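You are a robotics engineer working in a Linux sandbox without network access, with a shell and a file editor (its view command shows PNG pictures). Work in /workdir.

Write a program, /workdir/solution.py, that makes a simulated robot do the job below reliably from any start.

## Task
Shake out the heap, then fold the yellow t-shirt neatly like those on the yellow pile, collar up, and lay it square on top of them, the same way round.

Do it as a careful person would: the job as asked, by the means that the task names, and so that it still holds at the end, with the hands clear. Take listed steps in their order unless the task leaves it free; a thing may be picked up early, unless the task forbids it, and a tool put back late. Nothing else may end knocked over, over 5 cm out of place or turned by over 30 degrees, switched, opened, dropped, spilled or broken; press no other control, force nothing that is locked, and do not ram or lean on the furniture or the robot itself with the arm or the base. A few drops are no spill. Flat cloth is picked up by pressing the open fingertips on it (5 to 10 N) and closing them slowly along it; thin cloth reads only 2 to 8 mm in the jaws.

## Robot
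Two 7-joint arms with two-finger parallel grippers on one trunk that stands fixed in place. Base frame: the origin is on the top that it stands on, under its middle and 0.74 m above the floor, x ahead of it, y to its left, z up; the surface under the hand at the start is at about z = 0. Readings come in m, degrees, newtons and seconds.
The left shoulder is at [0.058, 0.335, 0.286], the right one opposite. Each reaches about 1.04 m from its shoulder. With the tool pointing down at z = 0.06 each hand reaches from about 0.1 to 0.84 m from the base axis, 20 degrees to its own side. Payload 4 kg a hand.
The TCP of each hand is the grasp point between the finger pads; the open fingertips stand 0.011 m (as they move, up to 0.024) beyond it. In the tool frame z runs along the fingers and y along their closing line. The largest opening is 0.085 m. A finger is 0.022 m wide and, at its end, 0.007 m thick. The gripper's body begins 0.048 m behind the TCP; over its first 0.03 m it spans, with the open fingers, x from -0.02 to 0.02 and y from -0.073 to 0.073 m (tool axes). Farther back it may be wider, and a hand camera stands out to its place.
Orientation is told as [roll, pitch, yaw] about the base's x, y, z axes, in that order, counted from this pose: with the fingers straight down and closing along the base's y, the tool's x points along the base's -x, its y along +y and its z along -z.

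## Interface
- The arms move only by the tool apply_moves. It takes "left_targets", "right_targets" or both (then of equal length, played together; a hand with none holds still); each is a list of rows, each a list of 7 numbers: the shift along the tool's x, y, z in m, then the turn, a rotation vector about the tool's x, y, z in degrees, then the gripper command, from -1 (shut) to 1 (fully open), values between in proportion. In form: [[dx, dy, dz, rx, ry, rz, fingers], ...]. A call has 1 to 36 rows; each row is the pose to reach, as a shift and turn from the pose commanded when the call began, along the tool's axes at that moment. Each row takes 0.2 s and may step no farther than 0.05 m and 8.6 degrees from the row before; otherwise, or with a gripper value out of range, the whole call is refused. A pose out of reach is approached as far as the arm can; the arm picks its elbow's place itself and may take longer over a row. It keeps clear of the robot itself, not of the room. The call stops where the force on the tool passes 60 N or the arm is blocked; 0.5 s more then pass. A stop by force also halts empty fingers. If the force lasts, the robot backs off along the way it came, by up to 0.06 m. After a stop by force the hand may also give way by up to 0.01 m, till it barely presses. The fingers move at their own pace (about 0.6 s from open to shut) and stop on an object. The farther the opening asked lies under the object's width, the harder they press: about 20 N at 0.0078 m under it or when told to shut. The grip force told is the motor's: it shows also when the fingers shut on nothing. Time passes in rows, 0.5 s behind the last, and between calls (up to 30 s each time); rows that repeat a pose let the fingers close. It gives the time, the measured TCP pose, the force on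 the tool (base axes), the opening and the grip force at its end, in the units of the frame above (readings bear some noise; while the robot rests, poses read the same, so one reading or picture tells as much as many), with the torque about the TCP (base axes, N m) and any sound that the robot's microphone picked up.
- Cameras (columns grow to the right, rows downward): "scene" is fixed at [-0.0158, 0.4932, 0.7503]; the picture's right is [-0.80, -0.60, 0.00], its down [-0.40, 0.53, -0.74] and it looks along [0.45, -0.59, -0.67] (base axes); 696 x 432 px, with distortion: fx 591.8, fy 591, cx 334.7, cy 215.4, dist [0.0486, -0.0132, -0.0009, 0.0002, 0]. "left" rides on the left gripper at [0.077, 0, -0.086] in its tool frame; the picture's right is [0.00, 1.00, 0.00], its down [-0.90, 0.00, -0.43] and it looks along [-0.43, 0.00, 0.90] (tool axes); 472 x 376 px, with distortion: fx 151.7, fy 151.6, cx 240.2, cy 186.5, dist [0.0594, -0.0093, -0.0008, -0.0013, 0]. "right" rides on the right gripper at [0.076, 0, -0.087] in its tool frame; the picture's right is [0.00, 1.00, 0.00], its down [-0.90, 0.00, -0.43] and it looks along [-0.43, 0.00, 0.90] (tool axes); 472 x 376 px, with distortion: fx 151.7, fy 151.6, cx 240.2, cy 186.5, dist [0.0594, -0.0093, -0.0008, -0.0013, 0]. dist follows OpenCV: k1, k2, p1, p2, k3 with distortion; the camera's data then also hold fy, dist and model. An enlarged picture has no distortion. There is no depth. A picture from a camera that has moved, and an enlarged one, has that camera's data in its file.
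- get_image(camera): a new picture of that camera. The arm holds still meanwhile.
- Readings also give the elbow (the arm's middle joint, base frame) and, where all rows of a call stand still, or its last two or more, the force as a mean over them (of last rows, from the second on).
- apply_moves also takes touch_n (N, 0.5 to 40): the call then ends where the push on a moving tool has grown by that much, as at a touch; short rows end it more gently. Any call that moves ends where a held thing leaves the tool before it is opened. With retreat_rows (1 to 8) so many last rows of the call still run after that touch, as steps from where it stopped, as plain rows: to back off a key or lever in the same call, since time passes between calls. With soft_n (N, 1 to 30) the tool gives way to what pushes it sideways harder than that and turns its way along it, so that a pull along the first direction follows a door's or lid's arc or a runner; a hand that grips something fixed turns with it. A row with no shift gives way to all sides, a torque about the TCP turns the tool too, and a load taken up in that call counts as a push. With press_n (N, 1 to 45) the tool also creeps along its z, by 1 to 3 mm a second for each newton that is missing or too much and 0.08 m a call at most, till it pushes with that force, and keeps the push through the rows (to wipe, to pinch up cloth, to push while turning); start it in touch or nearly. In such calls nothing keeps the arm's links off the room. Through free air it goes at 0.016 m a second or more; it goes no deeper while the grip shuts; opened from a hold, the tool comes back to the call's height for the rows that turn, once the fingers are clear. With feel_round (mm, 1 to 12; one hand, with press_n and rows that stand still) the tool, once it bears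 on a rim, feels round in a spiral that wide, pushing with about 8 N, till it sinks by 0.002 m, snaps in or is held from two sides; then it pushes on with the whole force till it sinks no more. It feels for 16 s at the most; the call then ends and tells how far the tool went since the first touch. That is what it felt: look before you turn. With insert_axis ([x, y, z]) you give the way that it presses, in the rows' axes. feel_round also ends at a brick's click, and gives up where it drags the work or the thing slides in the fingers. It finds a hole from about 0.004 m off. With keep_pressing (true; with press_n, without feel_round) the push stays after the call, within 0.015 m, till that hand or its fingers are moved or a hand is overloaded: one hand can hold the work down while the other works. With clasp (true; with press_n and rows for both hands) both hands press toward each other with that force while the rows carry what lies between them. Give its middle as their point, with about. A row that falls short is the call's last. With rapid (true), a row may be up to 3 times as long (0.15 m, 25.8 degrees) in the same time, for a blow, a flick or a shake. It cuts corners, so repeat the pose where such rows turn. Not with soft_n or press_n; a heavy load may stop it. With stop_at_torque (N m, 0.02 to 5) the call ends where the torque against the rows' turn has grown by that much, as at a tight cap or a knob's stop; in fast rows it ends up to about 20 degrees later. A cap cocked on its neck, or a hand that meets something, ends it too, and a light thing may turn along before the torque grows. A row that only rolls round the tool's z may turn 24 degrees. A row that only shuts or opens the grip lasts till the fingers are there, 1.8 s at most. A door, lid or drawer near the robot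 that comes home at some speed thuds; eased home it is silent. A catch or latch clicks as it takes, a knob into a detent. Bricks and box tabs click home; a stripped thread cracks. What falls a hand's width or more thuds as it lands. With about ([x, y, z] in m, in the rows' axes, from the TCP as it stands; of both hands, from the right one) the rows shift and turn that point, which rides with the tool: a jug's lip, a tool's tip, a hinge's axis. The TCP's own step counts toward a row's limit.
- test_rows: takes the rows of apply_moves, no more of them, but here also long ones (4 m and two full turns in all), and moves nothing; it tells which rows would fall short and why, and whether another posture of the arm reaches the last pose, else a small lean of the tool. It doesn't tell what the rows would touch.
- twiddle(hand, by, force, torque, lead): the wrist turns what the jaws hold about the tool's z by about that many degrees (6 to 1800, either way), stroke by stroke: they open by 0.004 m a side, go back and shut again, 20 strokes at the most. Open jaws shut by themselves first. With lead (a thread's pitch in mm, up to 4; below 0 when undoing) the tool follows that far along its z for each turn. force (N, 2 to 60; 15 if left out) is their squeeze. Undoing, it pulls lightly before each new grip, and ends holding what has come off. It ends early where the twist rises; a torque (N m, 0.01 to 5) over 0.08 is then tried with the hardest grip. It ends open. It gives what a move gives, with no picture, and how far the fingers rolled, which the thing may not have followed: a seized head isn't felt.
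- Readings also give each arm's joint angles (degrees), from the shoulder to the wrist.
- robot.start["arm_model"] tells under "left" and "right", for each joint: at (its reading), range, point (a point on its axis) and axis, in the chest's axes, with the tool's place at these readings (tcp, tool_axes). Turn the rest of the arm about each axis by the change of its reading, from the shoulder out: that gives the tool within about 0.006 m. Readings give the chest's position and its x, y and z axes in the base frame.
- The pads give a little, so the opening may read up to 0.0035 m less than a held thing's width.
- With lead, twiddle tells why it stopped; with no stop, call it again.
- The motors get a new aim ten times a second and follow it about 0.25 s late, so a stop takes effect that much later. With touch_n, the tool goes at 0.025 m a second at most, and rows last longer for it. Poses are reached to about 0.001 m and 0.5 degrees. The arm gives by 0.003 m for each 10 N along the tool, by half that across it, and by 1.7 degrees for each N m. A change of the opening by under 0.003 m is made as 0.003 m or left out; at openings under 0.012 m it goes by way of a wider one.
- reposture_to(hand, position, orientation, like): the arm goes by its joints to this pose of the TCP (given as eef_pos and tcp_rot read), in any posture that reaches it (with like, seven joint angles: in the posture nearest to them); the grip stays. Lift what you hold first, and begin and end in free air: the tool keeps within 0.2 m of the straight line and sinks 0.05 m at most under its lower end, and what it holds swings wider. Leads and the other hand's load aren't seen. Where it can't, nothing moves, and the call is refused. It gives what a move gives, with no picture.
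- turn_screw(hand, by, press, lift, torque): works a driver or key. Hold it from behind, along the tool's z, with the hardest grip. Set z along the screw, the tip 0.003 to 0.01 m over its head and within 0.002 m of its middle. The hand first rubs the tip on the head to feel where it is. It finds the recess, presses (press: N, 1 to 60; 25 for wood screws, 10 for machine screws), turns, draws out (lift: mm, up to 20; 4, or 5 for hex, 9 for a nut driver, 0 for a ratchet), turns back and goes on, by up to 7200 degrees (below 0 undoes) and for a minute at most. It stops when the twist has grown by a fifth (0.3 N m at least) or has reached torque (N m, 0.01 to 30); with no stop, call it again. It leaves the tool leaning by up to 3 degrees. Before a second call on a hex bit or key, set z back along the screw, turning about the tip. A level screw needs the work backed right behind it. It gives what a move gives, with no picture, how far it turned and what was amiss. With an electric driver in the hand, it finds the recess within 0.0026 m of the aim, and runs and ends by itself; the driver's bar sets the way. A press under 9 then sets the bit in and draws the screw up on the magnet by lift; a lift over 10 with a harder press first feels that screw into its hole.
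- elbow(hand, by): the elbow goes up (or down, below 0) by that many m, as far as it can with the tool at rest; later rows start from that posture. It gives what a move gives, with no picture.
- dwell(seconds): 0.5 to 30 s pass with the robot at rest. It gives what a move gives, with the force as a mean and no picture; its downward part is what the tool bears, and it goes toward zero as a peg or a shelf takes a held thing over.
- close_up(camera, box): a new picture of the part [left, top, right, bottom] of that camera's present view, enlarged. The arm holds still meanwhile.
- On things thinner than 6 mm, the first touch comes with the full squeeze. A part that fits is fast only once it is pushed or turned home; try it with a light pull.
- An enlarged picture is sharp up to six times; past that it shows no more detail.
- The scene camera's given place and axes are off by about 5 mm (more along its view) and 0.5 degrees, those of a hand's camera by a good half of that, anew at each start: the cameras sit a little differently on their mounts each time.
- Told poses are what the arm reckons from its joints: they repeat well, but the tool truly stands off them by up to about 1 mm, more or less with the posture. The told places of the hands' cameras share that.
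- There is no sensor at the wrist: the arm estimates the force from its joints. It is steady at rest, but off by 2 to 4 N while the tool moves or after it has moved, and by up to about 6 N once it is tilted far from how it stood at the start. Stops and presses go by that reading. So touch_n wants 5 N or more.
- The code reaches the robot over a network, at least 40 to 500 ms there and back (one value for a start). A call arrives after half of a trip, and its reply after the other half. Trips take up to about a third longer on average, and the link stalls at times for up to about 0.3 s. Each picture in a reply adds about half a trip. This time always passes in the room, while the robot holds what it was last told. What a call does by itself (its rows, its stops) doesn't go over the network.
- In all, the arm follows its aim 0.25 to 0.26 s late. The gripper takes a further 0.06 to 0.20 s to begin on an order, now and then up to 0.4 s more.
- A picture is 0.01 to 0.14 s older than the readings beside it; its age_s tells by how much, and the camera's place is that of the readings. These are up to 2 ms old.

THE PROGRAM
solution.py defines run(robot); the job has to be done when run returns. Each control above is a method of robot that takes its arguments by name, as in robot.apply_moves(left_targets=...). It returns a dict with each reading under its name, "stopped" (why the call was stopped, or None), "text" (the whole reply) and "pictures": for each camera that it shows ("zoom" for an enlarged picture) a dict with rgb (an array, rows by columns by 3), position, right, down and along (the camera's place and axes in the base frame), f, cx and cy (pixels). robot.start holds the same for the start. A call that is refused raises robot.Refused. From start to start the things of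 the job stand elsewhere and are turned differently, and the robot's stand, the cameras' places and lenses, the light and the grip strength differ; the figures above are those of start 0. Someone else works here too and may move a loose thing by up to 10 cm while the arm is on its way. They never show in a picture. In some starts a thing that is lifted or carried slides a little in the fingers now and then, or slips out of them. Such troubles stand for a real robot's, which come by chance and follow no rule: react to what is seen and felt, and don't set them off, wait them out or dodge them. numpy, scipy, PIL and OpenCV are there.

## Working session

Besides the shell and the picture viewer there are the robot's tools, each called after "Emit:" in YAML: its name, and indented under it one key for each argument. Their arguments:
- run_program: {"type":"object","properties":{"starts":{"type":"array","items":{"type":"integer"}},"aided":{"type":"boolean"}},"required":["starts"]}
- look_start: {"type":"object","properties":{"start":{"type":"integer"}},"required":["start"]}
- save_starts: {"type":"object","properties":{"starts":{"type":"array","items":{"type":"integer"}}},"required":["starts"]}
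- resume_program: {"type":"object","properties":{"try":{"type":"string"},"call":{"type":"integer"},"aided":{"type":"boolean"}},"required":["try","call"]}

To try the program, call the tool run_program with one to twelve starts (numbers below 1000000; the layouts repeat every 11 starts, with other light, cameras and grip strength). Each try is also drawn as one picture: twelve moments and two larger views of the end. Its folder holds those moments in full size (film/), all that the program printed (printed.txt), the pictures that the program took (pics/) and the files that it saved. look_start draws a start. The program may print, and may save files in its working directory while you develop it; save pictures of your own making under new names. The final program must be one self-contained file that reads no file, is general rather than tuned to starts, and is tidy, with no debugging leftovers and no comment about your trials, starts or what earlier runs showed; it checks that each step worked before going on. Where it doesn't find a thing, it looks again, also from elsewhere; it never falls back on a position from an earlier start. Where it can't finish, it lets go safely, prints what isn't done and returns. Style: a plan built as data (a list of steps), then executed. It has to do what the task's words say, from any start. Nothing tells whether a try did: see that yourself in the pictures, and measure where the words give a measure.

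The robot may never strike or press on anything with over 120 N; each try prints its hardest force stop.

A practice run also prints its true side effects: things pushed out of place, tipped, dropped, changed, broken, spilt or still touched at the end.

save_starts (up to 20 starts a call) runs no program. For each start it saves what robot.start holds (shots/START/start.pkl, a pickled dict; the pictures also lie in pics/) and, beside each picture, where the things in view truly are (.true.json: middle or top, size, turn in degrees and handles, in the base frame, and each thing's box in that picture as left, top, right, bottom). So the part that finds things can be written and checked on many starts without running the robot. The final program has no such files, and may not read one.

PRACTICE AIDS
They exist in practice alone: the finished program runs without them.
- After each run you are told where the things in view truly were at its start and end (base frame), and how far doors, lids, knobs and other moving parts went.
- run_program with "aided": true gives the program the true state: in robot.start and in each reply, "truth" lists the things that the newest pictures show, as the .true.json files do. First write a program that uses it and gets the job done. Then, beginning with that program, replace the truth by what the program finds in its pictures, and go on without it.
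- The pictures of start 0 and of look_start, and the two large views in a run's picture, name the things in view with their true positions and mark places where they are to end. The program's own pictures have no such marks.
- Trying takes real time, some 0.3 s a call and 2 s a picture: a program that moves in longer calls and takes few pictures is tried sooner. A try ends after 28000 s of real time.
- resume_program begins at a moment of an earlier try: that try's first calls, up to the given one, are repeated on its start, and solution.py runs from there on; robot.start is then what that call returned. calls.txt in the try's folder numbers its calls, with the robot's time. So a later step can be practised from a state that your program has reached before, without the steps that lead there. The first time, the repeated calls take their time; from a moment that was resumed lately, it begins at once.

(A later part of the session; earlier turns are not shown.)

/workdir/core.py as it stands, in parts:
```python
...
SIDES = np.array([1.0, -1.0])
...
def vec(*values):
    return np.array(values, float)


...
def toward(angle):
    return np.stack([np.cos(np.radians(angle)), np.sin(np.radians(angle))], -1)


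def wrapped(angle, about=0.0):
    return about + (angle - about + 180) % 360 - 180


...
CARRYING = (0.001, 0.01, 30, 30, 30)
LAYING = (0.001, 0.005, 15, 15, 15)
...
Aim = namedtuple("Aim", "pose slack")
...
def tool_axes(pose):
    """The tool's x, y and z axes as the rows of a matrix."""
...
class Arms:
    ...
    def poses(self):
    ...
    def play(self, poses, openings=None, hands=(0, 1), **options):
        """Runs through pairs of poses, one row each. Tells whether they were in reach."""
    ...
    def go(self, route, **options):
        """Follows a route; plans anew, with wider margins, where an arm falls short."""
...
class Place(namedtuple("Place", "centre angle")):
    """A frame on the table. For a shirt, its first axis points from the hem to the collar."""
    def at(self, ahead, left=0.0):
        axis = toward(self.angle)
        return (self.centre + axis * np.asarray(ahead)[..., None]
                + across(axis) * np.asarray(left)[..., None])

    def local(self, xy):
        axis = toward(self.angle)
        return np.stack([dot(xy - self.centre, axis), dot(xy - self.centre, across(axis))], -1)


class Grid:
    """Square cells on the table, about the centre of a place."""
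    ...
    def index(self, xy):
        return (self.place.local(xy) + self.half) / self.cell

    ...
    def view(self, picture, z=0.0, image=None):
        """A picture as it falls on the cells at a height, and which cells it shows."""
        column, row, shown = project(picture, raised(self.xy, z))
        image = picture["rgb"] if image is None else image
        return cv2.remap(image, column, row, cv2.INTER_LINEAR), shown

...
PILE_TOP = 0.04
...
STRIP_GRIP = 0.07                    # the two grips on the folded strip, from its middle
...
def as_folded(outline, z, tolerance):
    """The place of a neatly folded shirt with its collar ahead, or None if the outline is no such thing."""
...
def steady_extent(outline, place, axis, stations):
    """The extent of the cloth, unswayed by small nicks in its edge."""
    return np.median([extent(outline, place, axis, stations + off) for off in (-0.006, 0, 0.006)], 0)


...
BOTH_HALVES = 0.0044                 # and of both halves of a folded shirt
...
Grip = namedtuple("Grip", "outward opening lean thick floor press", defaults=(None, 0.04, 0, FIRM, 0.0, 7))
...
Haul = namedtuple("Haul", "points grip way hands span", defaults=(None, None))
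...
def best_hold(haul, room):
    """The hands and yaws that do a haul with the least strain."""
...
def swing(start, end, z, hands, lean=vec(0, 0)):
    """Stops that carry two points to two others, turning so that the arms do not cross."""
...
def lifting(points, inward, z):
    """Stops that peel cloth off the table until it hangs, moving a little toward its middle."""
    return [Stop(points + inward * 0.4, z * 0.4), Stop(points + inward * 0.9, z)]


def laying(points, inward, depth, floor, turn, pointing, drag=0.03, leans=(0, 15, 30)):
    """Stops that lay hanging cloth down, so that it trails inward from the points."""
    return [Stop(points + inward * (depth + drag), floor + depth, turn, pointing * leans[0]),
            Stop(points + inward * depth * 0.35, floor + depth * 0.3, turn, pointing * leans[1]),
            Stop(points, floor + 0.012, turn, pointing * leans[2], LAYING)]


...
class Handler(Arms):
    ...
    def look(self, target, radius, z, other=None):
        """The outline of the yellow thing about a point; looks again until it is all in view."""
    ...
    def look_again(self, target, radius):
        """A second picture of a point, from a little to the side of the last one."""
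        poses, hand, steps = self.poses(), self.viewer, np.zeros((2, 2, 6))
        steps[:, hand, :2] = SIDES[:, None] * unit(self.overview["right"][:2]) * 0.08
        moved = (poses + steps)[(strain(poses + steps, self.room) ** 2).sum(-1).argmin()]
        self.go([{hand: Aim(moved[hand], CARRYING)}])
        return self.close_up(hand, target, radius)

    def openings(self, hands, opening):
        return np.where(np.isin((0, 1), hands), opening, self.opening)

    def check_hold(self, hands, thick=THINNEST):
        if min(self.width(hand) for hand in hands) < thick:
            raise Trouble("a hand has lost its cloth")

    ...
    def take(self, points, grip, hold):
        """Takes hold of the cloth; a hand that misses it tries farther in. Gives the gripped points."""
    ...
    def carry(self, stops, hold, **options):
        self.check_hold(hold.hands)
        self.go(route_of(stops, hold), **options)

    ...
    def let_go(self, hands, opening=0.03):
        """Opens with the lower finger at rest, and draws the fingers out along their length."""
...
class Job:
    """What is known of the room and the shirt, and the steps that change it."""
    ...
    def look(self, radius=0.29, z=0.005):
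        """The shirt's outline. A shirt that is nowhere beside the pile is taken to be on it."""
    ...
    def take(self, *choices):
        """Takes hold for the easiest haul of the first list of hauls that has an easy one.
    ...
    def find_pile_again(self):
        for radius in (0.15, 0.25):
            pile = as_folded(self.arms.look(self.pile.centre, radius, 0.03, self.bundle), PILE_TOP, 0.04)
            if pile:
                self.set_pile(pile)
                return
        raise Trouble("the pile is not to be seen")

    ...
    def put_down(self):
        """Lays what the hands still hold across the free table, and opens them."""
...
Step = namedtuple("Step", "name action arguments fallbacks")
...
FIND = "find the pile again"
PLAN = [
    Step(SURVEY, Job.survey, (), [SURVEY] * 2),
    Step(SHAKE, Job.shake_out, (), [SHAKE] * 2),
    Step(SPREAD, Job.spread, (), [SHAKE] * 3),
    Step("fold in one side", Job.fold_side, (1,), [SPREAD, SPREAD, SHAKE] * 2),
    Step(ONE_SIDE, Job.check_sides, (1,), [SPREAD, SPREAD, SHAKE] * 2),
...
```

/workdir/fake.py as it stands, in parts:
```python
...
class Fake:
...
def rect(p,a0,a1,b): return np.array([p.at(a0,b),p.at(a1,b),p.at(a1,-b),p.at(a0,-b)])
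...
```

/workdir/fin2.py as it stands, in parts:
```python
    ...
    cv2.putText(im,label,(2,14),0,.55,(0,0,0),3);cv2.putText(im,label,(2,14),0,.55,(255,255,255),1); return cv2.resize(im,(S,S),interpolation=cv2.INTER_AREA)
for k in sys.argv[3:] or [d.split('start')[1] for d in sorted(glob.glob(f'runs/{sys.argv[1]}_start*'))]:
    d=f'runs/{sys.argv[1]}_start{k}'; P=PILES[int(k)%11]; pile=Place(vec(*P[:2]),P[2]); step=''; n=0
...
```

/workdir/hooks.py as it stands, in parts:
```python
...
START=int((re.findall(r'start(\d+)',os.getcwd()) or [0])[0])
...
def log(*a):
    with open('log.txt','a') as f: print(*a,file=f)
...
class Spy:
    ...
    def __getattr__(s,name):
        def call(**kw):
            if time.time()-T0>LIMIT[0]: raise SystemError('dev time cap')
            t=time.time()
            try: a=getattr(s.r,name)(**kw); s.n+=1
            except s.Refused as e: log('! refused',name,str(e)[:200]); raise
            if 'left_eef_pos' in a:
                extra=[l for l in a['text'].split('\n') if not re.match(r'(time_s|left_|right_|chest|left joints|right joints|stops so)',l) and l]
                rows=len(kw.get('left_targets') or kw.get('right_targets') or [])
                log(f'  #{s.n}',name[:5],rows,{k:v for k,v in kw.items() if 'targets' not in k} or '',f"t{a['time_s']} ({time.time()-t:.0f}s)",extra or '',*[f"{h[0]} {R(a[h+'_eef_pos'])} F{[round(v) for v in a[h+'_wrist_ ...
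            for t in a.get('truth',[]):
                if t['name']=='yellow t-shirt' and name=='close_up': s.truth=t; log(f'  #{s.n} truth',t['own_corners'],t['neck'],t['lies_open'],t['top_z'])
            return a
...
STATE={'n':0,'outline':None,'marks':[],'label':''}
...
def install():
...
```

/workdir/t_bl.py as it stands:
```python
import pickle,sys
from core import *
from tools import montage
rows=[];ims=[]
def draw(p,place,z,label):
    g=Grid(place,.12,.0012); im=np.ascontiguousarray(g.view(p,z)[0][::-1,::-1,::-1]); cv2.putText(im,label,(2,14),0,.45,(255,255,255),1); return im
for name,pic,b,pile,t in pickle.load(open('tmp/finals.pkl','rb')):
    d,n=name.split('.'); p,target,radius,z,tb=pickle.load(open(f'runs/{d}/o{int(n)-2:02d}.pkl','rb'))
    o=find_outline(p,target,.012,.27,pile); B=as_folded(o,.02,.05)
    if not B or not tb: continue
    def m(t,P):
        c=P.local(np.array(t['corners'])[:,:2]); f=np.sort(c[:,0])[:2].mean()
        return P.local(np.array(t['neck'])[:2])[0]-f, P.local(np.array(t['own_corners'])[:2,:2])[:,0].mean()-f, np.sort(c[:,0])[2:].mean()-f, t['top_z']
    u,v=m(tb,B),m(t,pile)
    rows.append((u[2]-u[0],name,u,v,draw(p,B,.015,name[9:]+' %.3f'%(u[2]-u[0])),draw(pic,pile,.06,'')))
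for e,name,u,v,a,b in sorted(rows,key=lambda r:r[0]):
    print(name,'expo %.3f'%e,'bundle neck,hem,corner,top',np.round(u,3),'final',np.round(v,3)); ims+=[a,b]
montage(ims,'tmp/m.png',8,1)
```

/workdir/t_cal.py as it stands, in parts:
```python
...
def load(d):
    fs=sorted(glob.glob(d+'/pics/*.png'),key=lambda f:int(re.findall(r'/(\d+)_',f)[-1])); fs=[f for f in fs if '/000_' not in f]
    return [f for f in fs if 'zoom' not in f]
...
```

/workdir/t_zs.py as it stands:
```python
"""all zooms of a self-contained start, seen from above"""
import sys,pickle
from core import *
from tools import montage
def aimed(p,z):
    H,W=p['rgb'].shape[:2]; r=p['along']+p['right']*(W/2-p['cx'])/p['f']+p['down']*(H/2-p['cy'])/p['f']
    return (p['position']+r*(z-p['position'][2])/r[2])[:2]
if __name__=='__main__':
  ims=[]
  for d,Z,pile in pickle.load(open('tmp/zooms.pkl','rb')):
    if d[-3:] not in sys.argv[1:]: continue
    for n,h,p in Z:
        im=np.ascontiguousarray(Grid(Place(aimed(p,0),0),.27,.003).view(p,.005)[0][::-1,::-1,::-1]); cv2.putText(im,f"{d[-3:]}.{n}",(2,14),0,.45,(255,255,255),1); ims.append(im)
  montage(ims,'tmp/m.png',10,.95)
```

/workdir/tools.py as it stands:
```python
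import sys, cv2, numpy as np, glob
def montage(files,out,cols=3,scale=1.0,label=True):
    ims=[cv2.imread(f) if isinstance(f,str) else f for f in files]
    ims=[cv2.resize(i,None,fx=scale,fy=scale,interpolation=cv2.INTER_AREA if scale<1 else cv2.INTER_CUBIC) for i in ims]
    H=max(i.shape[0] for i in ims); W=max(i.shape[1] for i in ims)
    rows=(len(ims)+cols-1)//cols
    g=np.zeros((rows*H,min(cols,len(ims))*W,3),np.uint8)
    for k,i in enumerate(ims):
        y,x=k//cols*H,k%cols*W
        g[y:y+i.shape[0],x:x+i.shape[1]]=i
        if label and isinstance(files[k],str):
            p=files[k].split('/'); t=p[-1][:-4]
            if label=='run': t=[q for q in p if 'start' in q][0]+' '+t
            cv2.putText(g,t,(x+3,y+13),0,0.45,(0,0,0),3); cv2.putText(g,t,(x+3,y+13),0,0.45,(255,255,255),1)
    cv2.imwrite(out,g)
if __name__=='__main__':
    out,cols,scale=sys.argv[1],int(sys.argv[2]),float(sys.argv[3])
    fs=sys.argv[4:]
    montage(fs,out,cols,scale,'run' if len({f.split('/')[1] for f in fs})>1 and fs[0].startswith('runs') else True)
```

View /workdir/tmp/m.png

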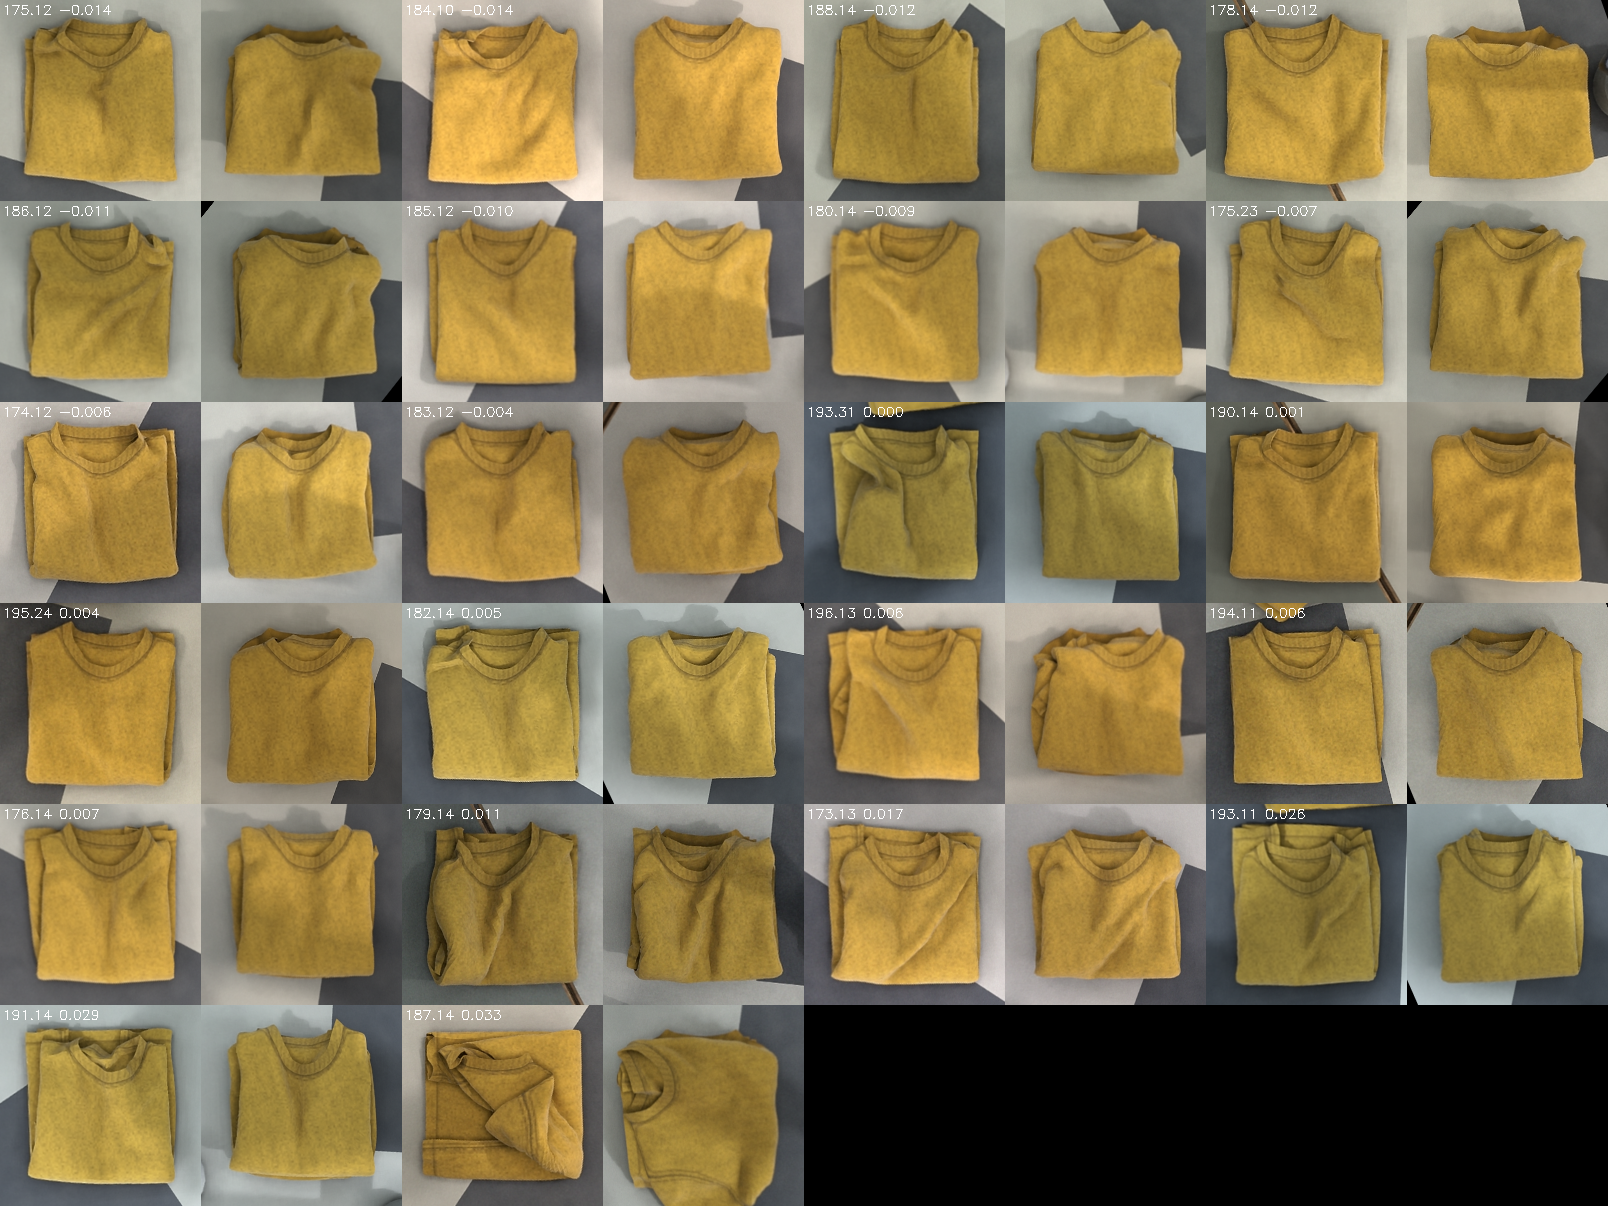

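```bash
cd /workdir; export OMP_NUM_THREADS=1 OPENBLAS_NUM_THREADS=1; cat dev_main.py; sed -n 70,140p hooks.py
cat > t_up.py <<'E'
import pickle,core
from core import *
def transfer2(bundle,pile,leans,drag,hem=0.09,depth=.16):
    grip = Grip(toward(bundle.angle), 0.05, 7, BOTH_HALVES + 0.0012)
    back, z = -toward(pile.angle), PILE_TOP + depth + 0.05
    def way(start, hands):
        end = pile.at(*bundle.local(start).T) - back * 0.009
        up = lifting(start, -grip.outward * depth / 2, z)
        up += swing(up[-1].points, end, z, hands, back * leans[0]*.8)
        down = laying(end, back, depth, PILE_TOP, up[-1].turn, back, drag, leans)
        return up + [down[0]._replace(z=z)], down
    return Haul(bundle.at(hem - 0.058, SIDES * STRIP_GRIP), grip, way)
for k in range(11):
    L=pickle.load(open(f'tmp/lay{k}.pkl','rb')); p=L.places[(L.hems+L.flat[0]).min(0).argmin()]; B=Place(p.at(-.105),p.angle+180)
    print(k,[round(best_hold(transfer2(B,L.pile,l,d),L.room).cost) for l,d in (((50,45,40),0),((50,45,40),.012),((50,25,0),.012),((30,15,0),.012),((40,10,-15),.012))],flush=True)
E
python3 t_up.py
```

```text
import sys; sys.path.insert(0,'/workdir')
import core, hooks, traceback
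hooks.install(); hooks.LIMIT[0]=75*60
def run(robot):
    try: core.run(hooks.Spy(robot))
    except Exception as e: hooks.log(traceback.format_exc()); print('CRASH',repr(e)[:80])
    def fit2(aims,straining,stiffness=1.0):
        path,c=fit(aims,straining,stiffness)
        if stiffness==1.0:
            fine=finer(path,3); s=strain(fine,straining.keywords['room']); k,i=np.unravel_index(s.argmax(),s.shape)
            if s.max()>2: log('  strain',round(s.max(),1),NAMES[i],i,'at',round(k/3,1),'of',len(path),R(fine[k],3))
        return path,c
    core.fit_path=fit2
    def ran(steps,arms,path):
        if steps<len(path)-1:
            el,ang=arms.joints.along(arms.angles(),path); s=strain(path,arms.room,el)[steps+1]; i=s.argmax()
            log('  drift',steps,'of',len(path)-1,round(s.max(),1),NAMES[i],i,R(ang[steps+1],0))
    trace(Handler,'look',after=looked); trace(Handler,'take',before=taking); trace(Handler,'stretch'); trace(Arms,'clear_run',after=ran,quiet=True)
    trace(Outline,'rectangle')
    def part(r,arms,step,b):
        if r is None or not np.allclose(r,step[1]): log('  SAFE part',None if r is None else R(r,2))
    trace(Arms,'safe_part',after=part,quiet=True)
    for n in ('check_hold',): trace(Handler,n,quiet=True)
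    for n in ('follow','go','play'): trace(Arms,n,quiet=True)
    trace(Job,'put_down'); trace(Job,'take',quiet=True)
    for n in ('find_hem','face_of','as_folded','open_shirt','lies_flat','neckline_contrast','folded_to','faults_on_pile','crease_contrast','sleeve_area'): trace(core,n)
    trace(Layout,'hem_lay'); trace(Layout,'turn'); trace(Layout,'finishing',quiet=True)
    def surveyed(r,job): pickle.dump((job.arms.room,job.pile,job.centre,job.layout),open('room.pkl','wb')); log('zone',fmt(job.layout.zone))
    trace(Job,'survey',after=surveyed,quiet=True)
    for i,st in enumerate(core.PLAN):
        def act(job,*a,st=st):
            log('== STEP',st.name,'t',job.arms.reading['time_s'])
            try: getattr(job,st.action.__name__)(*a)
            except Exception as e: log('!! STEP',st.name,repr(e)); print('!!',st.name[:12],str(e)[:60]); raise
        core.PLAN[i]=st._replace(action=act)
0 [5, 5, 4, 4, 6]
1 [21, 20, 18, 19, 20]
2 [6, 6, 3, 3, 3]
3 [5, 11, 9, 15, 13]
4 [5, 5, 6, 6, 12]
5 [5, 5, 4, 3, 5]
6 [5, 5, 4, 3, 5]
7 [14, 13, 8, 5, 7]
8 [7, 7, 5, 4, 5]
9 [10, 11, 8, 10, 10]
10 [6, 6, 4, 4, 5]
```

```bash
cd /workdir; export OMP_NUM_THREADS=1 OPENBLAS_NUM_THREADS=1
cat > e9.py <<'E'
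import sys; sys.path.insert(0,'/workdir')
import core, hooks, traceback, pickle
from core import *
from hooks import log,R,START
hooks.install(); hooks.LIMIT[0]=52*60
LONG=START%2
core.SHORTFALL=0.022 if LONG else 0.004
# leans, drag, end height, release
VAR={'A':((50,45,40),0.0,0.022,'plain'),'B':((30,15,0),0.012,0.012,'open'),'C':((30,15,0),0.012,0.012,'press'),
     'D':((30,10,-18),0.012,0.016,'open'),'E':((50,45,40),0.012,0.012,'sweep')}
def haul_of(bundle,goal,floor,v,hem):
    leans,drag,height,_=VAR[v]; depth=.16
    grip=Grip(toward(bundle.angle),0.056 if LONG else 0.05,7,BOTH_HALVES+0.0012)
    back,z=-toward(goal.angle),floor+depth+0.05
    def way(start,hands):
        end=goal.at(*bundle.local(start).T)-back*0.009
        up=lifting(start,-grip.outward*depth/2,z)
        if floor: up+=swing(up[-1].points,end,z,hands,back*leans[0]*.8)
        down=laying(end,back,depth,floor+height-.012,up[-1].turn,back,drag,leans)
        return up+[down[0]._replace(z=z)],down
    return Haul(bundle.at(hem-(0.066 if LONG else 0.058),SIDES*STRIP_GRIP),grip,way)
def cycle(job,goal,floor,v):
    arms=job.arms; hem=steady_extent(job.outline,job.bundle,0,SIDES*STRIP_GRIP)[:,1]
    haul,hold,up,down=job.take([haul_of(job.bundle,goal,floor,v,hem)])
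    for stops in (up[:2],up[2:]+down[:1]):
        arms.carry(stops,hold,rest=3); arms.check_hold(hold.hands,BOTH_HALVES)
    job.centre=goal.centre
    arms.carry(down[1:],hold,speed=0.55,rest=1)
    how=VAR[v][3]; hands=hold.hands; out=toward(goal.angle); start=arms.poses()
    if how=='plain': return arms.let_go(hands,0.04)
    if how=='sweep':
        _,closing,_=np.moveaxis(tool_axes(start),1,0)
        upper=np.c_[closing*np.clip(closing[:,2:]*5,-1,1)*0.02,np.zeros((2,3))]
        arms.play([start+upper*s for s in (.5,1,1)]+[start+upper+vec(*(out*d),-.004,0,0,0) for d in (0,.01,.02,.03,.04)],arms.openings(hands,.04),hands)
    else:
        w=haul.grip.opening; shift=vec(*(0.7*out),0,0,0,0); shift=np.array([shift,shift]); shift[:,2]=abs(tool_axes(start)[:,1,2])
        shares=([0,0,0,0] if how=='press' else [])+[.3,.5,.7,.85,1,1,1]
        arms.play([start+shift*s*w/2 for s in shares],[arms.openings(hands,w*s) for s in shares],hands,**({'press_n':5} if how=='press' else {}))
    now=arms.poses()
    arms.go([{h:Aim(now[h]+vec(0,0,z,0,0,0),s) for h in hands} for z,s in ((.03,LAYING),(.08,CARRYING))],speed=.6)
def note(job,label,place):
    t=job.arms.robot.truth; c=place.local(np.array(t['corners'])[:,:2]); f=np.sort(c[:,0])[:2].mean()
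    r=dict(label=label,n=hooks.STATE['n'],fold=f,neck=place.local(np.array(t['neck'])[:2])[0]-f,hem=place.local(np.array(t['own_corners'])[:2,:2])[:,0].mean()-f,corner=np.sort(c[:,0])[2:].mean()-f,top=t['top_z'],place=tuple(place))
    RES.append(r); pickle.dump(RES,open('res.pkl','wb'))
RES=[]
def trials(job):
    order='BCDEA'; k=(START//2)%4; order=order[k:4]+order[:k]+'A'
    note(job,'0',job.bundle); home=job.bundle
    for v in order:
        try:
            goal=job.bundle; cycle(job,goal,0.0,v)
            job.outline=job.look(.17,.012); note(job,v,goal)
            job.bundle=as_folded(job.outline,.02,.05)
        except Trouble as e:
            print('trial',v,e); job.put_down(); job.outline=job.look(.17,.012); job.bundle=as_folded(job.outline,.02,.05)
        if not job.bundle or abs(wrapped(job.bundle.angle-home.angle))>30: print('lost at',v); return
    job.find_pile_again(); v=order[1]; cycle(job,job.pile,PILE_TOP,v)
    job.arms.look(job.centre,.17,PILE_TOP+.015); note(job,'P'+v,job.pile); job.arms.look_again(job.centre,.17)
i=[s.name for s in core.PLAN].index(FIND)
core.PLAN[i:]=[Step('trials',trials,(),[])]
def run(robot):
    try: core.run(hooks.Spy(robot))
    except Exception as e: hooks.log(traceback.format_exc()); print('CRASH',repr(e)[:80])
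E
cat > t_e9.py <<'E'
import sys; sys.argv=['x','0']
import fake,pickle,types
from fake import *
import e9
hooks.LIMIT[0]=1e9
rooms=pickle.load(open('/workdir/tmp/rooms.pkl','rb'))
for k in (0,1):
    room,pile,heap=rooms[k]; f=Fake(); job=Job(hooks.Spy(f)); job.arms.room=room; job.pile=Place(*pile); job.layout=L=pickle.load(open(f'/workdir/tmp/lay{k}.pkl','rb'))
    p=L.places[(L.hems+L.flat[0]).min(0).argmin()]; B=job.bundle=Place(p.at(-.105),p.angle+180); job.centre=B.centre
    f.poly=[rect(B,-.09,.09,.09),rect(job.pile,-.09,.09,.09)]; job.outline=job.look(.17,.012)
    job.arms.robot.truth=dict(corners=[[0,0,0]]*4,neck=[0,0,0],own_corners=[[0,0,0]]*4,top_z=0)
    e9.as_folded=lambda o,z,t:B; core.as_folded=lambda o,z,t:job.pile; core.has_moved=lambda *a:False
    e9.trials(job); print(k,f.t,[r['label'] for r in e9.RES])
E
PYTHONPATH=/workdir python3 t_e9.py
```

```text
Traceback (most recent call last):
  File "/workdir/t_e9.py", line 2, in <module>
    import fake,pickle,types
  File "/workdir/fake.py", line 4, in <module>
    import core,hooks
  File "/workdir/core.py", line 12, in <module>
    import cv2
ModuleNotFoundError: No module named 'cv2'
```

```bash
cd /workdir; export OMP_NUM_THREADS=1 OPENBLAS_NUM_THREADS=1; python3 t_e9.py && cp e9.py solution.py
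```

```text
0 142.8000000000002 ['0', 'B', 'C', 'D', 'E', 'A', 'PC']
1 167.9999999999995 ['0', 'B', 'C', 'D', 'E', 'A', 'PC', '0', 'B', 'C', 'D', 'E', 'A', 'PC']
```

Emit:
run_program:
  starts: [209,210,211,212,213,214,215,216,217,218,219,220]
  aided: true

```text
start 209: the program ran to its end; ended at 384 s after 158 calls; force stops 0; side effects: none; picture: runs/036_start209/film.png
truly, at the start (base frame, m): yellow t-shirt middle [0.273, -0.249, 0.03], its own corners (two of the hem, then the upper outer ends) [[0.254, -0.194, 0.002], [0.319, -0.184, 0.002], [0.352, -0.245, 0.002], [0.246, -0.274, 0.001]], the middle of its top edge [0.325, -0.247, 0.038], 21% lying open; folded yellow t-shirt middle [0.256, 0.16, 0.03], turned -82.0 degrees; folded yellow t-shirt middle [0.25, 0.167, 0.01], turned -85.0 degrees; steel collar middle [0.348, -0.42, 0.006], turned -94.0 degrees; moistener leaflet middle [0.571, -0.545, 0.133], turned -90.0 degrees; moistener foot middle [0.238, -0.42, 0.008], turned -90.0 degrees
truly, at the end (base frame, m): yellow t-shirt middle [0.475, -0.051, 0.018], its own corners (two of the hem, then the upper outer ends) [[0.511, 0.032, 0.009], [0.525, -0.063, 0.001], [0.481, -0.082, 0.008], [0.443, -0.012, 0.011]], the middle of its top edge [0.534, -0.022, 0.007], 21% lying open; moistener foot middle [0.238, -0.42, 0.008], turned -90.0 degrees; folded yellow t-shirt middle [0.256, 0.16, 0.03], turned -82.0 degrees; steel collar middle [0.348, -0.42, 0.006], turned -94.0 degrees; white roller middle [0.306, -0.55, 0.022], turned 1.0 degrees; blue well middle [0.223, -0.55, 0.026], turned -87.0 degrees; folded yellow t-shirt middle [0.25, 0.167, 0.01], turned -85.0 degrees; roller chock middle [0.308, -0.55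, 0.006], turned -90.0 degrees; felt wick middle [0.383, -0.55, 0.009], turned -90.0 degrees
lost at D

start 210: the program ran to its end; ended at 691 s after 309 calls; force stops 0; side effects: child tee is still touched; picture: runs/036_start210/film.png
truly, at the start (base frame, m): yellow t-shirt middle [0.273, 0.051, 0.03], its own corners (two of the hem, then the upper outer ends) [[0.254, 0.106, 0.002], [0.32, 0.116, 0.002], [0.353, 0.055, 0.002], [0.246, 0.026, 0.001]], the middle of its top edge [0.325, 0.053, 0.038], 21% lying open; folded yellow t-shirt middle [0.244, 0.489, 0.03], turned -119.0 degrees; steel collar middle [0.348, -0.12, 0.006], turned -94.0 degrees; folded yellow t-shirt middle [0.236, 0.497, 0.01], turned -122.0 degrees; moistener foot middle [0.238, -0.12, 0.008], turned -90.0 degrees; moistener leaflet middle [0.572, -0.245, 0.133], turned -90.0 degrees; white roller middle [0.306, -0.25, 0.022], turned 1.0 degrees; felt wick middle [0.383, -0.25, 0.009], turned -90.0 degrees; roller chock middle [0.308, -0.25, 0.006], turned -90.0 degrees; blue well middle [0.223, -0.25, 0.026], turned -87.0 degrees
truly, at the end (base frame, m): yellow t-shirt middle [0.388, 0.207, 0.006], its own corners (two of the hem, then the upper outer ends) [[0.599, 0.107, 0.011], [0.369, -0.024, 0.027], [0.232, 0.2, 0.001], [0.477, 0.338, 0.008]], the middle of its top edge [0.293, 0.355, 0.002], 90% lying open; steel collar middle [0.348, -0.12, 0.006], turned -94.0 degrees; moistener foot middle [0.238, -0.12, 0.008], turned -90.0 degrees; white roller middle [0.306, -0.25, 0.022], turned 1.0 degrees; roller chock middle [0.308, -0.25, 0.006], turned -90.0 degrees; blue well middle [0.223, -0.25, 0.026], turned -87.0 degrees; moistener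 leaflet middle [0.572, -0.245, 0.133], turned -90.0 degrees; blue cloth middle [0.309, -0.412, 0.027], its own corners [[0.264, -0.399, 0.005], [0.306, -0.516, 0.006], [0.268, -0.431, 0.049], [0.284, -0.315, 0.014]], 22% lying open; green tray middle [0.322, -0.432, 0.011], turned -98.0 degrees
!! see that the the shirt is not folded neatly
Could not see that the shirt is folded (the shirt is not folded neatly). Going back to: spread the shirt face down.
!! spread the s dev time cap
CRASH SystemError('dev time cap')

start 211: the program ran to its end; ended at 513 s after 219 calls; force stops 0; side effects: none; picture: runs/036_start211/film.png
truly, at the start (base frame, m): yellow t-shirt middle [-0.108, -0.232, 0.035], its own corners (two of the hem, then the upper outer ends) [[-0.156, -0.31, 0.015], [-0.088, -0.26, 0.002], [-0.008, -0.234, 0.001], [-0.2, -0.197, 0.004]], the middle of its top edge [-0.077, -0.143, 0.004], 22% lying open
truly, at the end (base frame, m): yellow t-shirt middle [0.506, 0.027, 0.018], its own corners (two of the hem, then the upper outer ends) [[0.546, -0.023, 0.002], [0.461, 0.004, 0.002], [0.511, 0.034, 0.019], [0.538, 0.033, 0.01]], the middle of its top edge [0.539, -0.035, 0.002], 21% lying open
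lost at E

start 212: the program ran to its end; ended at 664 s after 297 calls; force stops 0; side effects: child tee is still touched; picture: runs/036_start212/film.png
truly, at the start (base frame, m): yellow t-shirt middle [-0.097, -0.229, 0.03], its own corners (two of the hem, then the upper outer ends) [[-0.124, -0.281, 0.002], [-0.177, -0.242, 0.002], [-0.156, -0.176, 0.002], [-0.061, -0.231, 0.001]], the middle of its top edge [-0.135, -0.194, 0.038], 20% lying open
truly, at the end (base frame, m): yellow t-shirt middle [0.524, 0.1, 0.183], its own corners (two of the hem, then the upper outer ends) [[0.553, 0.095, 0.201], [0.506, 0.061, 0.208], [0.493, 0.075, 0.195], [0.567, 0.125, 0.2]], the middle of its top edge [0.559, 0.051, 0.181], 14% lying open; folded yellow t-shirt middle [0.159, 0.14, 0.03], turned -129.0 degrees; folded yellow t-shirt middle [0.159, 0.148, 0.01], turned -132.0 degrees
CRASH SystemError('dev time cap')

start 213: the program ran to its end; ended at 425 s after 184 calls; force stops 0; side effects: none; picture: runs/036_start213/film.png
truly, at the start (base frame, m): yellow t-shirt middle [0.287, -0.241, 0.035], its own corners (two of the hem, then the upper outer ends) [[0.309, -0.33, 0.015], [0.322, -0.246, 0.002], [0.359, -0.171, 0.001], [0.198, -0.28, 0.004]], the middle of its top edge [0.247, -0.155, 0.004], 22% lying open; steel collar middle [0.348, -0.42, 0.006], turned -94.0 degrees; moistener leaflet middle [0.571, -0.545, 0.133], turned -90.0 degrees; folded yellow t-shirt middle [0.172, 0.154, 0.03], turned -87.0 degrees; folded yellow t-shirt middle [0.166, 0.158, 0.01], turned -89.0 degrees; moistener foot middle [0.238, -0.42, 0.008], turned -90.0 degrees; felt wick middle [0.383, -0.55, 0.009],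 turned -90.0 degrees
truly, at the end (base frame, m): yellow t-shirt middle [0.575, -0.009, 0.016], its own corners (two of the hem, then the upper outer ends) [[0.59, 0.019, 0.002], [0.614, -0.041, 0.001], [0.569, -0.034, 0.008], [0.552, 0.018, 0.005]], the middle of its top edge [0.629, -0.016, 0.002], 22% lying open; folded yellow t-shirt middle [0.172, 0.154, 0.03], turned -87.0 degrees
lost at C

start 214: the program ran to its end; ended at 567 s after 235 calls; force stops 0; side effects: none; picture: runs/036_start214/film.png
truly, at the start (base frame, m): yellow t-shirt middle [0.278, -0.239, 0.035], its own corners (two of the hem, then the upper outer ends) [[0.257, -0.15, 0.015], [0.244, -0.234, 0.002], [0.206, -0.309, 0.001], [0.368, -0.2, 0.004]], the middle of its top edge [0.319, -0.325, 0.004], 22% lying open; folded yellow t-shirt middle [0.232, 0.144, 0.03], turned -112.0 degrees; folded yellow t-shirt middle [0.224, 0.15, 0.01], turned -115.0 degrees; steel collar middle [0.348, -0.42, 0.006], turned -94.0 degrees
truly, at the end (base frame, m): yellow t-shirt middle [0.228, 0.146, 0.056], its own corners (two of the hem, then the upper outer ends) [[0.296, 0.174, 0.042], [0.243, 0.094, 0.042], [0.148, 0.068, 0.033], [0.259, 0.185, 0.05]], the middle of its top edge [0.272, 0.124, 0.042], 24% lying open; folded yellow t-shirt middle [0.232, 0.144, 0.03], turned -112.0 degrees; folded yellow t-shirt middle [0.224, 0.15, 0.01], turned -115.0 degrees; moistener foot middle [0.238, -0.42, 0.008], turned -90.0 degrees; steel collar middle [0.348, -0.42, 0.006], turned -94.0 degrees; white roller middle [0.306, -0.55, 0.022], turned 1.0 degrees; blue well middle [0.223, -0.55, 0.026], turned -87.0 degrees; roller chock middle [0.308, -0.55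, 0.006], turned -90.0 degrees; felt wick middle [0.383, -0.55, 0.009], turned -90.0 degrees

start 215: the program ran to its end; ended at 391 s after 174 calls; force stops 0; side effects: none; picture: runs/036_start215/film.png
truly, at the start (base frame, m): yellow t-shirt middle [0.243, -0.181, 0.03], its own corners (two of the hem, then the upper outer ends) [[0.262, -0.237, 0.002], [0.196, -0.246, 0.002], [0.163, -0.185, 0.002], [0.27, -0.156, 0.001]], the middle of its top edge [0.191, -0.183, 0.038], 20% lying open; folded yellow t-shirt middle [0.312, 0.201, 0.03], turned -78.0 degrees; folded yellow t-shirt middle [0.305, 0.208, 0.01], turned -81.0 degrees; steel collar middle [0.298, -0.37, 0.006], turned -94.0 degrees
truly, at the end (base frame, m): yellow t-shirt middle [0.276, -0.009, 0.017], its own corners (two of the hem, then the upper outer ends) [[0.23, 0.026, 0.002], [0.321, 0.002, 0.008], [0.319, -0.017, 0.014], [0.225, -0.007, 0.009]], the middle of its top edge [0.275, 0.033, 0.002], 21% lying open; folded yellow t-shirt middle [0.308, 0.218, 0.03], turned -76.0 degrees; steel collar middle [0.298, -0.37, 0.006], turned -94.0 degrees; white roller middle [0.256, -0.5, 0.022], turned 1.0 degrees; folded yellow t-shirt middle [0.304, 0.209, 0.01], turned -81.0 degrees; moistener foot middle [0.188, -0.37, 0.008], turned -90.0 degrees; blue well middle [0.173, -0.5, 0.026], turned -87.0 degrees; roller chock middle [0.258, -0.5, 0.006], turned -90.0 degrees; felt wick middle [0.333, -0.5, 0.009], turned -90.0 degrees; moistener leaflet middle [0.521, -0.495, 0.133], turned -90.0 degrees
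lost at C

start 216: the program ran to its end; ended at 350 s after 155 calls; force stops 0; side effects: none; picture: runs/036_start216/film.png
truly, at the start (base frame, m): yellow t-shirt middle [0.243, -0.181, 0.03], its own corners (two of the hem, then the upper outer ends) [[0.262, -0.237, 0.002], [0.196, -0.246, 0.002], [0.163, -0.185, 0.002], [0.27, -0.156, 0.001]], the middle of its top edge [0.191, -0.183, 0.038], 20% lying open; folded yellow t-shirt middle [0.373, 0.265, 0.03], turned -59.0 degrees; folded yellow t-shirt middle [0.364, 0.265, 0.01], turned -62.0 degrees; steel collar middle [0.298, -0.37, 0.006], turned -94.0 degrees
truly, at the end (base frame, m): yellow t-shirt middle [0.334, 0.057, 0.018], its own corners (two of the hem, then the upper outer ends) [[0.329, 0.106, 0.005], [0.377, 0.087, 0.007], [0.387, 0.025, 0.009], [0.329, 0.072, 0.011]], the middle of its top edge [0.349, 0.092, 0.002], 22% lying open; folded yellow t-shirt middle [0.378, 0.272, 0.03], turned -61.0 degrees; folded yellow t-shirt middle [0.364, 0.266, 0.01], turned -62.0 degrees; steel collar middle [0.298, -0.37, 0.006], turned -94.0 degrees; white roller middle [0.256, -0.5, 0.022], turned 1.0 degrees; moistener foot middle [0.188, -0.37, 0.008], turned -90.0 degrees; blue well middle [0.173, -0.5, 0.026], turned -87.0 degrees; roller chock middle [0.258, -0.5, 0.006], turned -90.0 degrees; felt wick middle [0.333, -0.5, 0.009], turned -90.0 degrees; moistener leaflet middle [0.521, -0.495, 0.133], turned -90.0 degrees
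lost at E

start 217: the program ran to its end; ended at 252 s after 116 calls; force stops 0; side effects: none; picture: runs/036_start217/film.png
truly, at the start (base frame, m): yellow t-shirt middle [0.223, -0.199, 0.03], its own corners (two of the hem, then the upper outer ends) [[0.204, -0.144, 0.002], [0.27, -0.134, 0.002], [0.302, -0.195, 0.002], [0.196, -0.224, 0.001]], the middle of its top edge [0.275, -0.197, 0.038], 21% lying open; folded yellow t-shirt middle [0.315, 0.254, 0.03], turned -70.0 degrees; folded yellow t-shirt middle [0.307, 0.26, 0.01], turned -73.0 degrees; steel collar middle [0.298, -0.37, 0.006], turned -94.0 degrees
truly, at the end (base frame, m): yellow t-shirt middle [0.43, -0.007, 0.015], its own corners (two of the hem, then the upper outer ends) [[0.484, 0.078, 0.013], [0.51, -0.016, 0.009], [0.446, -0.042, 0.008], [0.404, 0.029, 0.017]], the middle of its top edge [0.496, 0.03, 0.006], 26% lying open; folded yellow t-shirt middle [0.315, 0.254, 0.03], turned -70.0 degrees; steel collar middle [0.298, -0.37, 0.006], turned -94.0 degrees; white roller middle [0.256, -0.5, 0.022], turned 1.0 degrees; moistener foot middle [0.188, -0.37, 0.008], turned -90.0 degrees; folded yellow t-shirt middle [0.307, 0.26, 0.01], turned -73.0 degrees; blue well middle [0.173, -0.5, 0.026], turned -87.0 degrees; roller chock middle [0.258, -0.5, 0.006], turned -90.0 degrees; felt wick middle [0.333, -0.5, 0.009], turned -90.0 degrees; moistener leaflet middle [0.521, -0.495, 0.133], turned -90.0 degrees
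lost at B

start 218: the program ran to its end; ended at 413 s after 191 calls; force stops 0; side effects: none; picture: runs/036_start218/film.png
truly, at the start (base frame, m): yellow t-shirt middle [0.288, 0.059, 0.035], its own corners (two of the hem, then the upper outer ends) [[0.309, -0.03, 0.015], [0.322, 0.054, 0.002], [0.36, 0.129, 0.001], [0.198, 0.02, 0.004]], the middle of its top edge [0.247, 0.145, 0.004], 22% lying open; folded yellow t-shirt middle [0.176, 0.514, 0.03], turned -96.0 degrees; steel collar middle [0.348, -0.12, 0.006], turned -94.0 degrees; folded yellow t-shirt middle [0.17, 0.519, 0.01], turned -99.0 degrees; moistener foot middle [0.238, -0.12, 0.008], turned -90.0 degrees; moistener leaflet middle [0.572, -0.245, 0.133], turned -90.0 degrees; white roller middle [0.306, -0.25, 0.022], turned 1.0 degrees; felt wick middle [0.383, -0.25, 0.009], turned -90.0 degrees; roller chock middle [0.308, -0.25, 0.006], turned -90.0 degrees
truly, at the end (base frame, m): yellow t-shirt middle [0.393, 0.251, 0.017], its own corners (two of the hem, then the upper outer ends) [[0.395, 0.315, 0.005], [0.452, 0.319, 0.007], [0.435, 0.219, 0.009], [0.32, 0.26, 0.01]], the middle of its top edge [0.429, 0.324, 0.002], 23% lying open; blue cloth middle [0.303, -0.414, 0.029], its own corners [[0.263, -0.399, 0.005], [0.306, -0.514, 0.007], [0.25, -0.428, 0.044], [0.272, -0.324, 0.016]], 20% lying open; green tray middle [0.296, -0.443, 0.011], turned -83.0 degrees; white roller middle [0.306, -0.25, 0.022], turned 1.0 degrees; blue well middle [0.223, -0.25, 0.026], turned -87.0 degrees; roller chock middle [0.308, -0.25, 0.006], turned -90.0 degrees; folded yellow t-shirt middle [0.176, 0.514, 0.03], turned -96.0 degrees; felt wick middle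 [0.383, -0.25, 0.009], turned -90.0 degrees; folded yellow t-shirt middle [0.17, 0.519, 0.01], turned -99.0 degrees
lost at E

start 219: the program ran to its end; ended at 345 s after 156 calls; force stops 0; side effects: none; picture: runs/036_start219/film.png
truly, at the start (base frame, m): yellow t-shirt middle [0.228, -0.189, 0.035], its own corners (two of the hem, then the upper outer ends) [[0.207, -0.1, 0.015], [0.194, -0.184, 0.002], [0.156, -0.259, 0.001], [0.318, -0.15, 0.004]], the middle of its top edge [0.269, -0.275, 0.004], 22% lying open; folded yellow t-shirt middle [0.361, 0.22, 0.03], turned -83.0 degrees; folded yellow t-shirt middle [0.355, 0.227, 0.01], turned -85.0 degrees
truly, at the end (base frame, m): yellow t-shirt middle [0.504, -0.037, 0.02], its own corners (two of the hem, then the upper outer ends) [[0.493, 0.019, 0.001], [0.566, -0.066, 0.008], [0.519, -0.079, 0.009], [0.481, 0.026, 0.019]], the middle of its top edge [0.545, -0.044, 0.002], 20% lying open; folded yellow t-shirt middle [0.361, 0.22, 0.03], turned -83.0 degrees; folded yellow t-shirt middle [0.355, 0.227, 0.01], turned -85.0 degrees
lost at E

start 220: the program ran to its end; ended at 559 s after 215 calls; force stops 0; side effects: none; picture: runs/036_start220/film.png
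truly, at the start (base frame, m): yellow t-shirt middle [0.273, -0.249, 0.03], its own corners (two of the hem, then the upper outer ends) [[0.254, -0.194, 0.002], [0.319, -0.184, 0.002], [0.352, -0.245, 0.002], [0.246, -0.274, 0.001]], the middle of its top edge [0.325, -0.247, 0.038], 21% lying open; folded yellow t-shirt middle [0.256, 0.16, 0.03], turned -82.0 degrees; folded yellow t-shirt middle [0.25, 0.167, 0.01], turned -85.0 degrees; steel collar middle [0.348, -0.42, 0.006], turned -94.0 degrees; moistener leaflet middle [0.571, -0.545, 0.133], turned -90.0 degrees; moistener foot middle [0.238, -0.42, 0.008], turned -90.0 degrees; felt wick middle [0.383, -0.55, 0.009], turned -90.0 degrees
truly, at the end (base frame, m): yellow t-shirt middle [0.48, -0.065, 0.02], its own corners (two of the hem, then the upper outer ends) [[0.492, -0.01, 0.006], [0.529, -0.075, 0.017], [0.489, -0.056, 0.02], [0.446, -0.011, 0.016]], the middle of its top edge [0.5, -0.051, 0.002], 21% lying open; moistener foot middle [0.238, -0.42, 0.008], turned -90.0 degrees; steel collar middle [0.348, -0.42, 0.006], turned -94.0 degrees; folded yellow t-shirt middle [0.256, 0.16, 0.03], turned -82.0 degrees; white roller middle [0.306, -0.55, 0.022], turned 1.0 degrees; blue well middle [0.223, -0.55, 0.026], turned -87.0 degrees; roller chock middle [0.308, -0.55, 0.006], turned -90.0 degrees; folded yellow t-shirt middle [0.25, 0.167, 0.01], turned -85.0 degrees; felt wick middle [0.383, -0.55, 0.009], turned -90.0 degrees
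!! fold the col stopped in row 4 (left hand): the held thing left the tool; 
Could not fold the collar down to the hem (stopped in row 4 (left hand): the held thing left the tool; the commanded pose is now the measured one). Going back to: see that both sides are folded.
lost at A
```

```bash
cd /workdir; export OMP_NUM_THREADS=1 OPENBLAS_NUM_THREADS=1; cp runs/035_start197/solution.py solution.py
cat > t_e9b.py <<'E'
import pickle,glob,sys,os
from core import *
from tools import montage
ims=[]
for d in sorted(glob.glob(f'runs/{sys.argv[1]}_start*')):
    if not os.path.exists(d+'/res.pkl'): continue
    row=[]
    for r in pickle.load(open(d+'/res.pkl','rb')):
        print(d[-3:],r['label'],*[f"{k} {r[k]:.3f}" for k in ('fold','neck','hem','corner','top')])
        p=pickle.load(open(f"{d}/o{r['n']:02d}.pkl",'rb'))[0]; g=Grid(Place(*r['place']),.115,.0013); im=np.ascontiguousarray(g.view(p,.055 if 'P' in r['label'] else .015)[0][::-1,::-1,::-1]); cv2.putText(im,d[-3:]+r['label'],(2,14),0,.45,(255,255,255),1); row.append(im)
    ims+=row
montage(ims,'tmp/m.png',9,1)
E
python3 t_e9b.py 036
```

```text
209 0 fold -0.083 neck 0.158 hem 0.173 corner 0.172 top 0.041
209 B fold -0.072 neck 0.155 hem 0.155 corner 0.148 top 0.044
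209 C fold -0.071 neck 0.142 hem 0.124 corner 0.129 top 0.044
209 D fold -0.059 neck 0.127 hem 0.116 corner 0.119 top 0.052
211 0 fold -0.088 neck 0.163 hem 0.175 corner 0.176 top 0.041
211 C fold -0.085 neck 0.161 hem 0.160 corner 0.156 top 0.045
211 D fold -0.067 neck 0.152 hem 0.149 corner 0.144 top 0.042
211 E fold -0.069 neck 0.141 hem 0.103 corner 0.122 top 0.050
212 0 fold -0.095 neck 0.175 hem 0.156 corner 0.176 top 0.048
212 D fold -0.083 neck 0.173 hem 0.151 corner 0.162 top 0.045
212 E fold -0.093 neck 0.152 hem 0.145 corner 0.154 top 0.040
212 B fold -0.078 neck 0.149 hem 0.137 corner 0.159 top 0.043
212 C fold -0.081 neck 0.135 hem 0.129 corner 0.164 top 0.044
213 0 fold -0.091 neck 0.164 hem 0.180 corner 0.182 top 0.049
213 D fold -0.077 neck 0.157 hem 0.164 corner 0.161 top 0.053
213 E fold -0.071 neck 0.158 hem 0.156 corner 0.155 top 0.048
213 B fold -0.070 neck 0.149 hem 0.107 corner 0.142 top 0.043
213 C fold -0.071 neck 0.122 hem 0.095 corner 0.139 top 0.047
214 0 fold -0.083 neck 0.156 hem 0.164 corner 0.169 top 0.054
214 E fold -0.087 neck 0.162 hem 0.158 corner 0.158 top 0.044
214 B fold -0.073 neck 0.159 hem 0.154 corner 0.156 top 0.042
214 C fold -0.075 neck 0.159 hem 0.141 corner 0.147 top 0.042
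214 D fold -0.068 neck 0.156 hem 0.144 corner 0.142 top 0.044
214 A fold -0.077 neck 0.158 hem 0.142 corner 0.147 top 0.047
214 PB fold -0.074 neck 0.120 hem 0.114 corner 0.135 top 0.083
215 0 fold -0.091 neck 0.170 hem 0.181 corner 0.184 top 0.033
215 E fold -0.089 neck 0.162 hem 0.158 corner 0.164 top 0.036
215 B fold -0.076 neck 0.143 hem 0.125 corner 0.145 top 0.040
215 C fold -0.068 neck 0.110 hem 0.091 corner 0.136 top 0.045
216 0 fold -0.087 neck 0.173 hem 0.167 corner 0.169 top 0.040
216 B fold -0.075 neck 0.159 hem 0.153 corner 0.157 top 0.037
216 C fold -0.074 neck 0.157 hem 0.148 corner 0.153 top 0.039
216 D fold -0.071 neck 0.154 hem 0.144 corner 0.148 top 0.041
216 E fold -0.079 neck 0.109 hem 0.114 corner 0.131 top 0.044
217 0 fold -0.085 neck 0.167 hem 0.170 corner 0.175 top 0.036
217 B fold -0.075 neck 0.153 hem 0.154 corner 0.154 top 0.043
218 0 fold -0.081 neck 0.165 hem 0.174 corner 0.164 top 0.047
218 C fold -0.078 neck 0.159 hem 0.166 corner 0.158 top 0.041
218 D fold -0.076 neck 0.151 hem 0.157 corner 0.148 top 0.046
218 E fold -0.062 neck 0.145 hem 0.136 corner 0.122 top 0.043
219 0 fold -0.086 neck 0.161 hem 0.172 corner 0.168 top 0.051
219 C fold -0.081 neck 0.138 hem 0.144 corner 0.144 top 0.043
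219 D fold -0.066 neck 0.149 hem 0.127 corner 0.144 top 0.050
219 E fold -0.055 neck 0.103 hem 0.091 corner 0.126 top 0.054
220 0 fold -0.086 neck 0.174 hem 0.157 corner 0.164 top 0.039
220 D fold -0.074 neck 0.167 hem 0.149 corner 0.159 top 0.038
220 E fold -0.080 neck 0.151 hem 0.136 corner 0.149 top 0.042
220 B fold -0.074 neck 0.136 hem 0.122 corner 0.154 top 0.042
220 C fold -0.071 neck 0.149 hem 0.128 corner 0.145 top 0.040
220 A fold -0.080 neck 0.094 hem 0.107 corner 0.121 top 0.052
```

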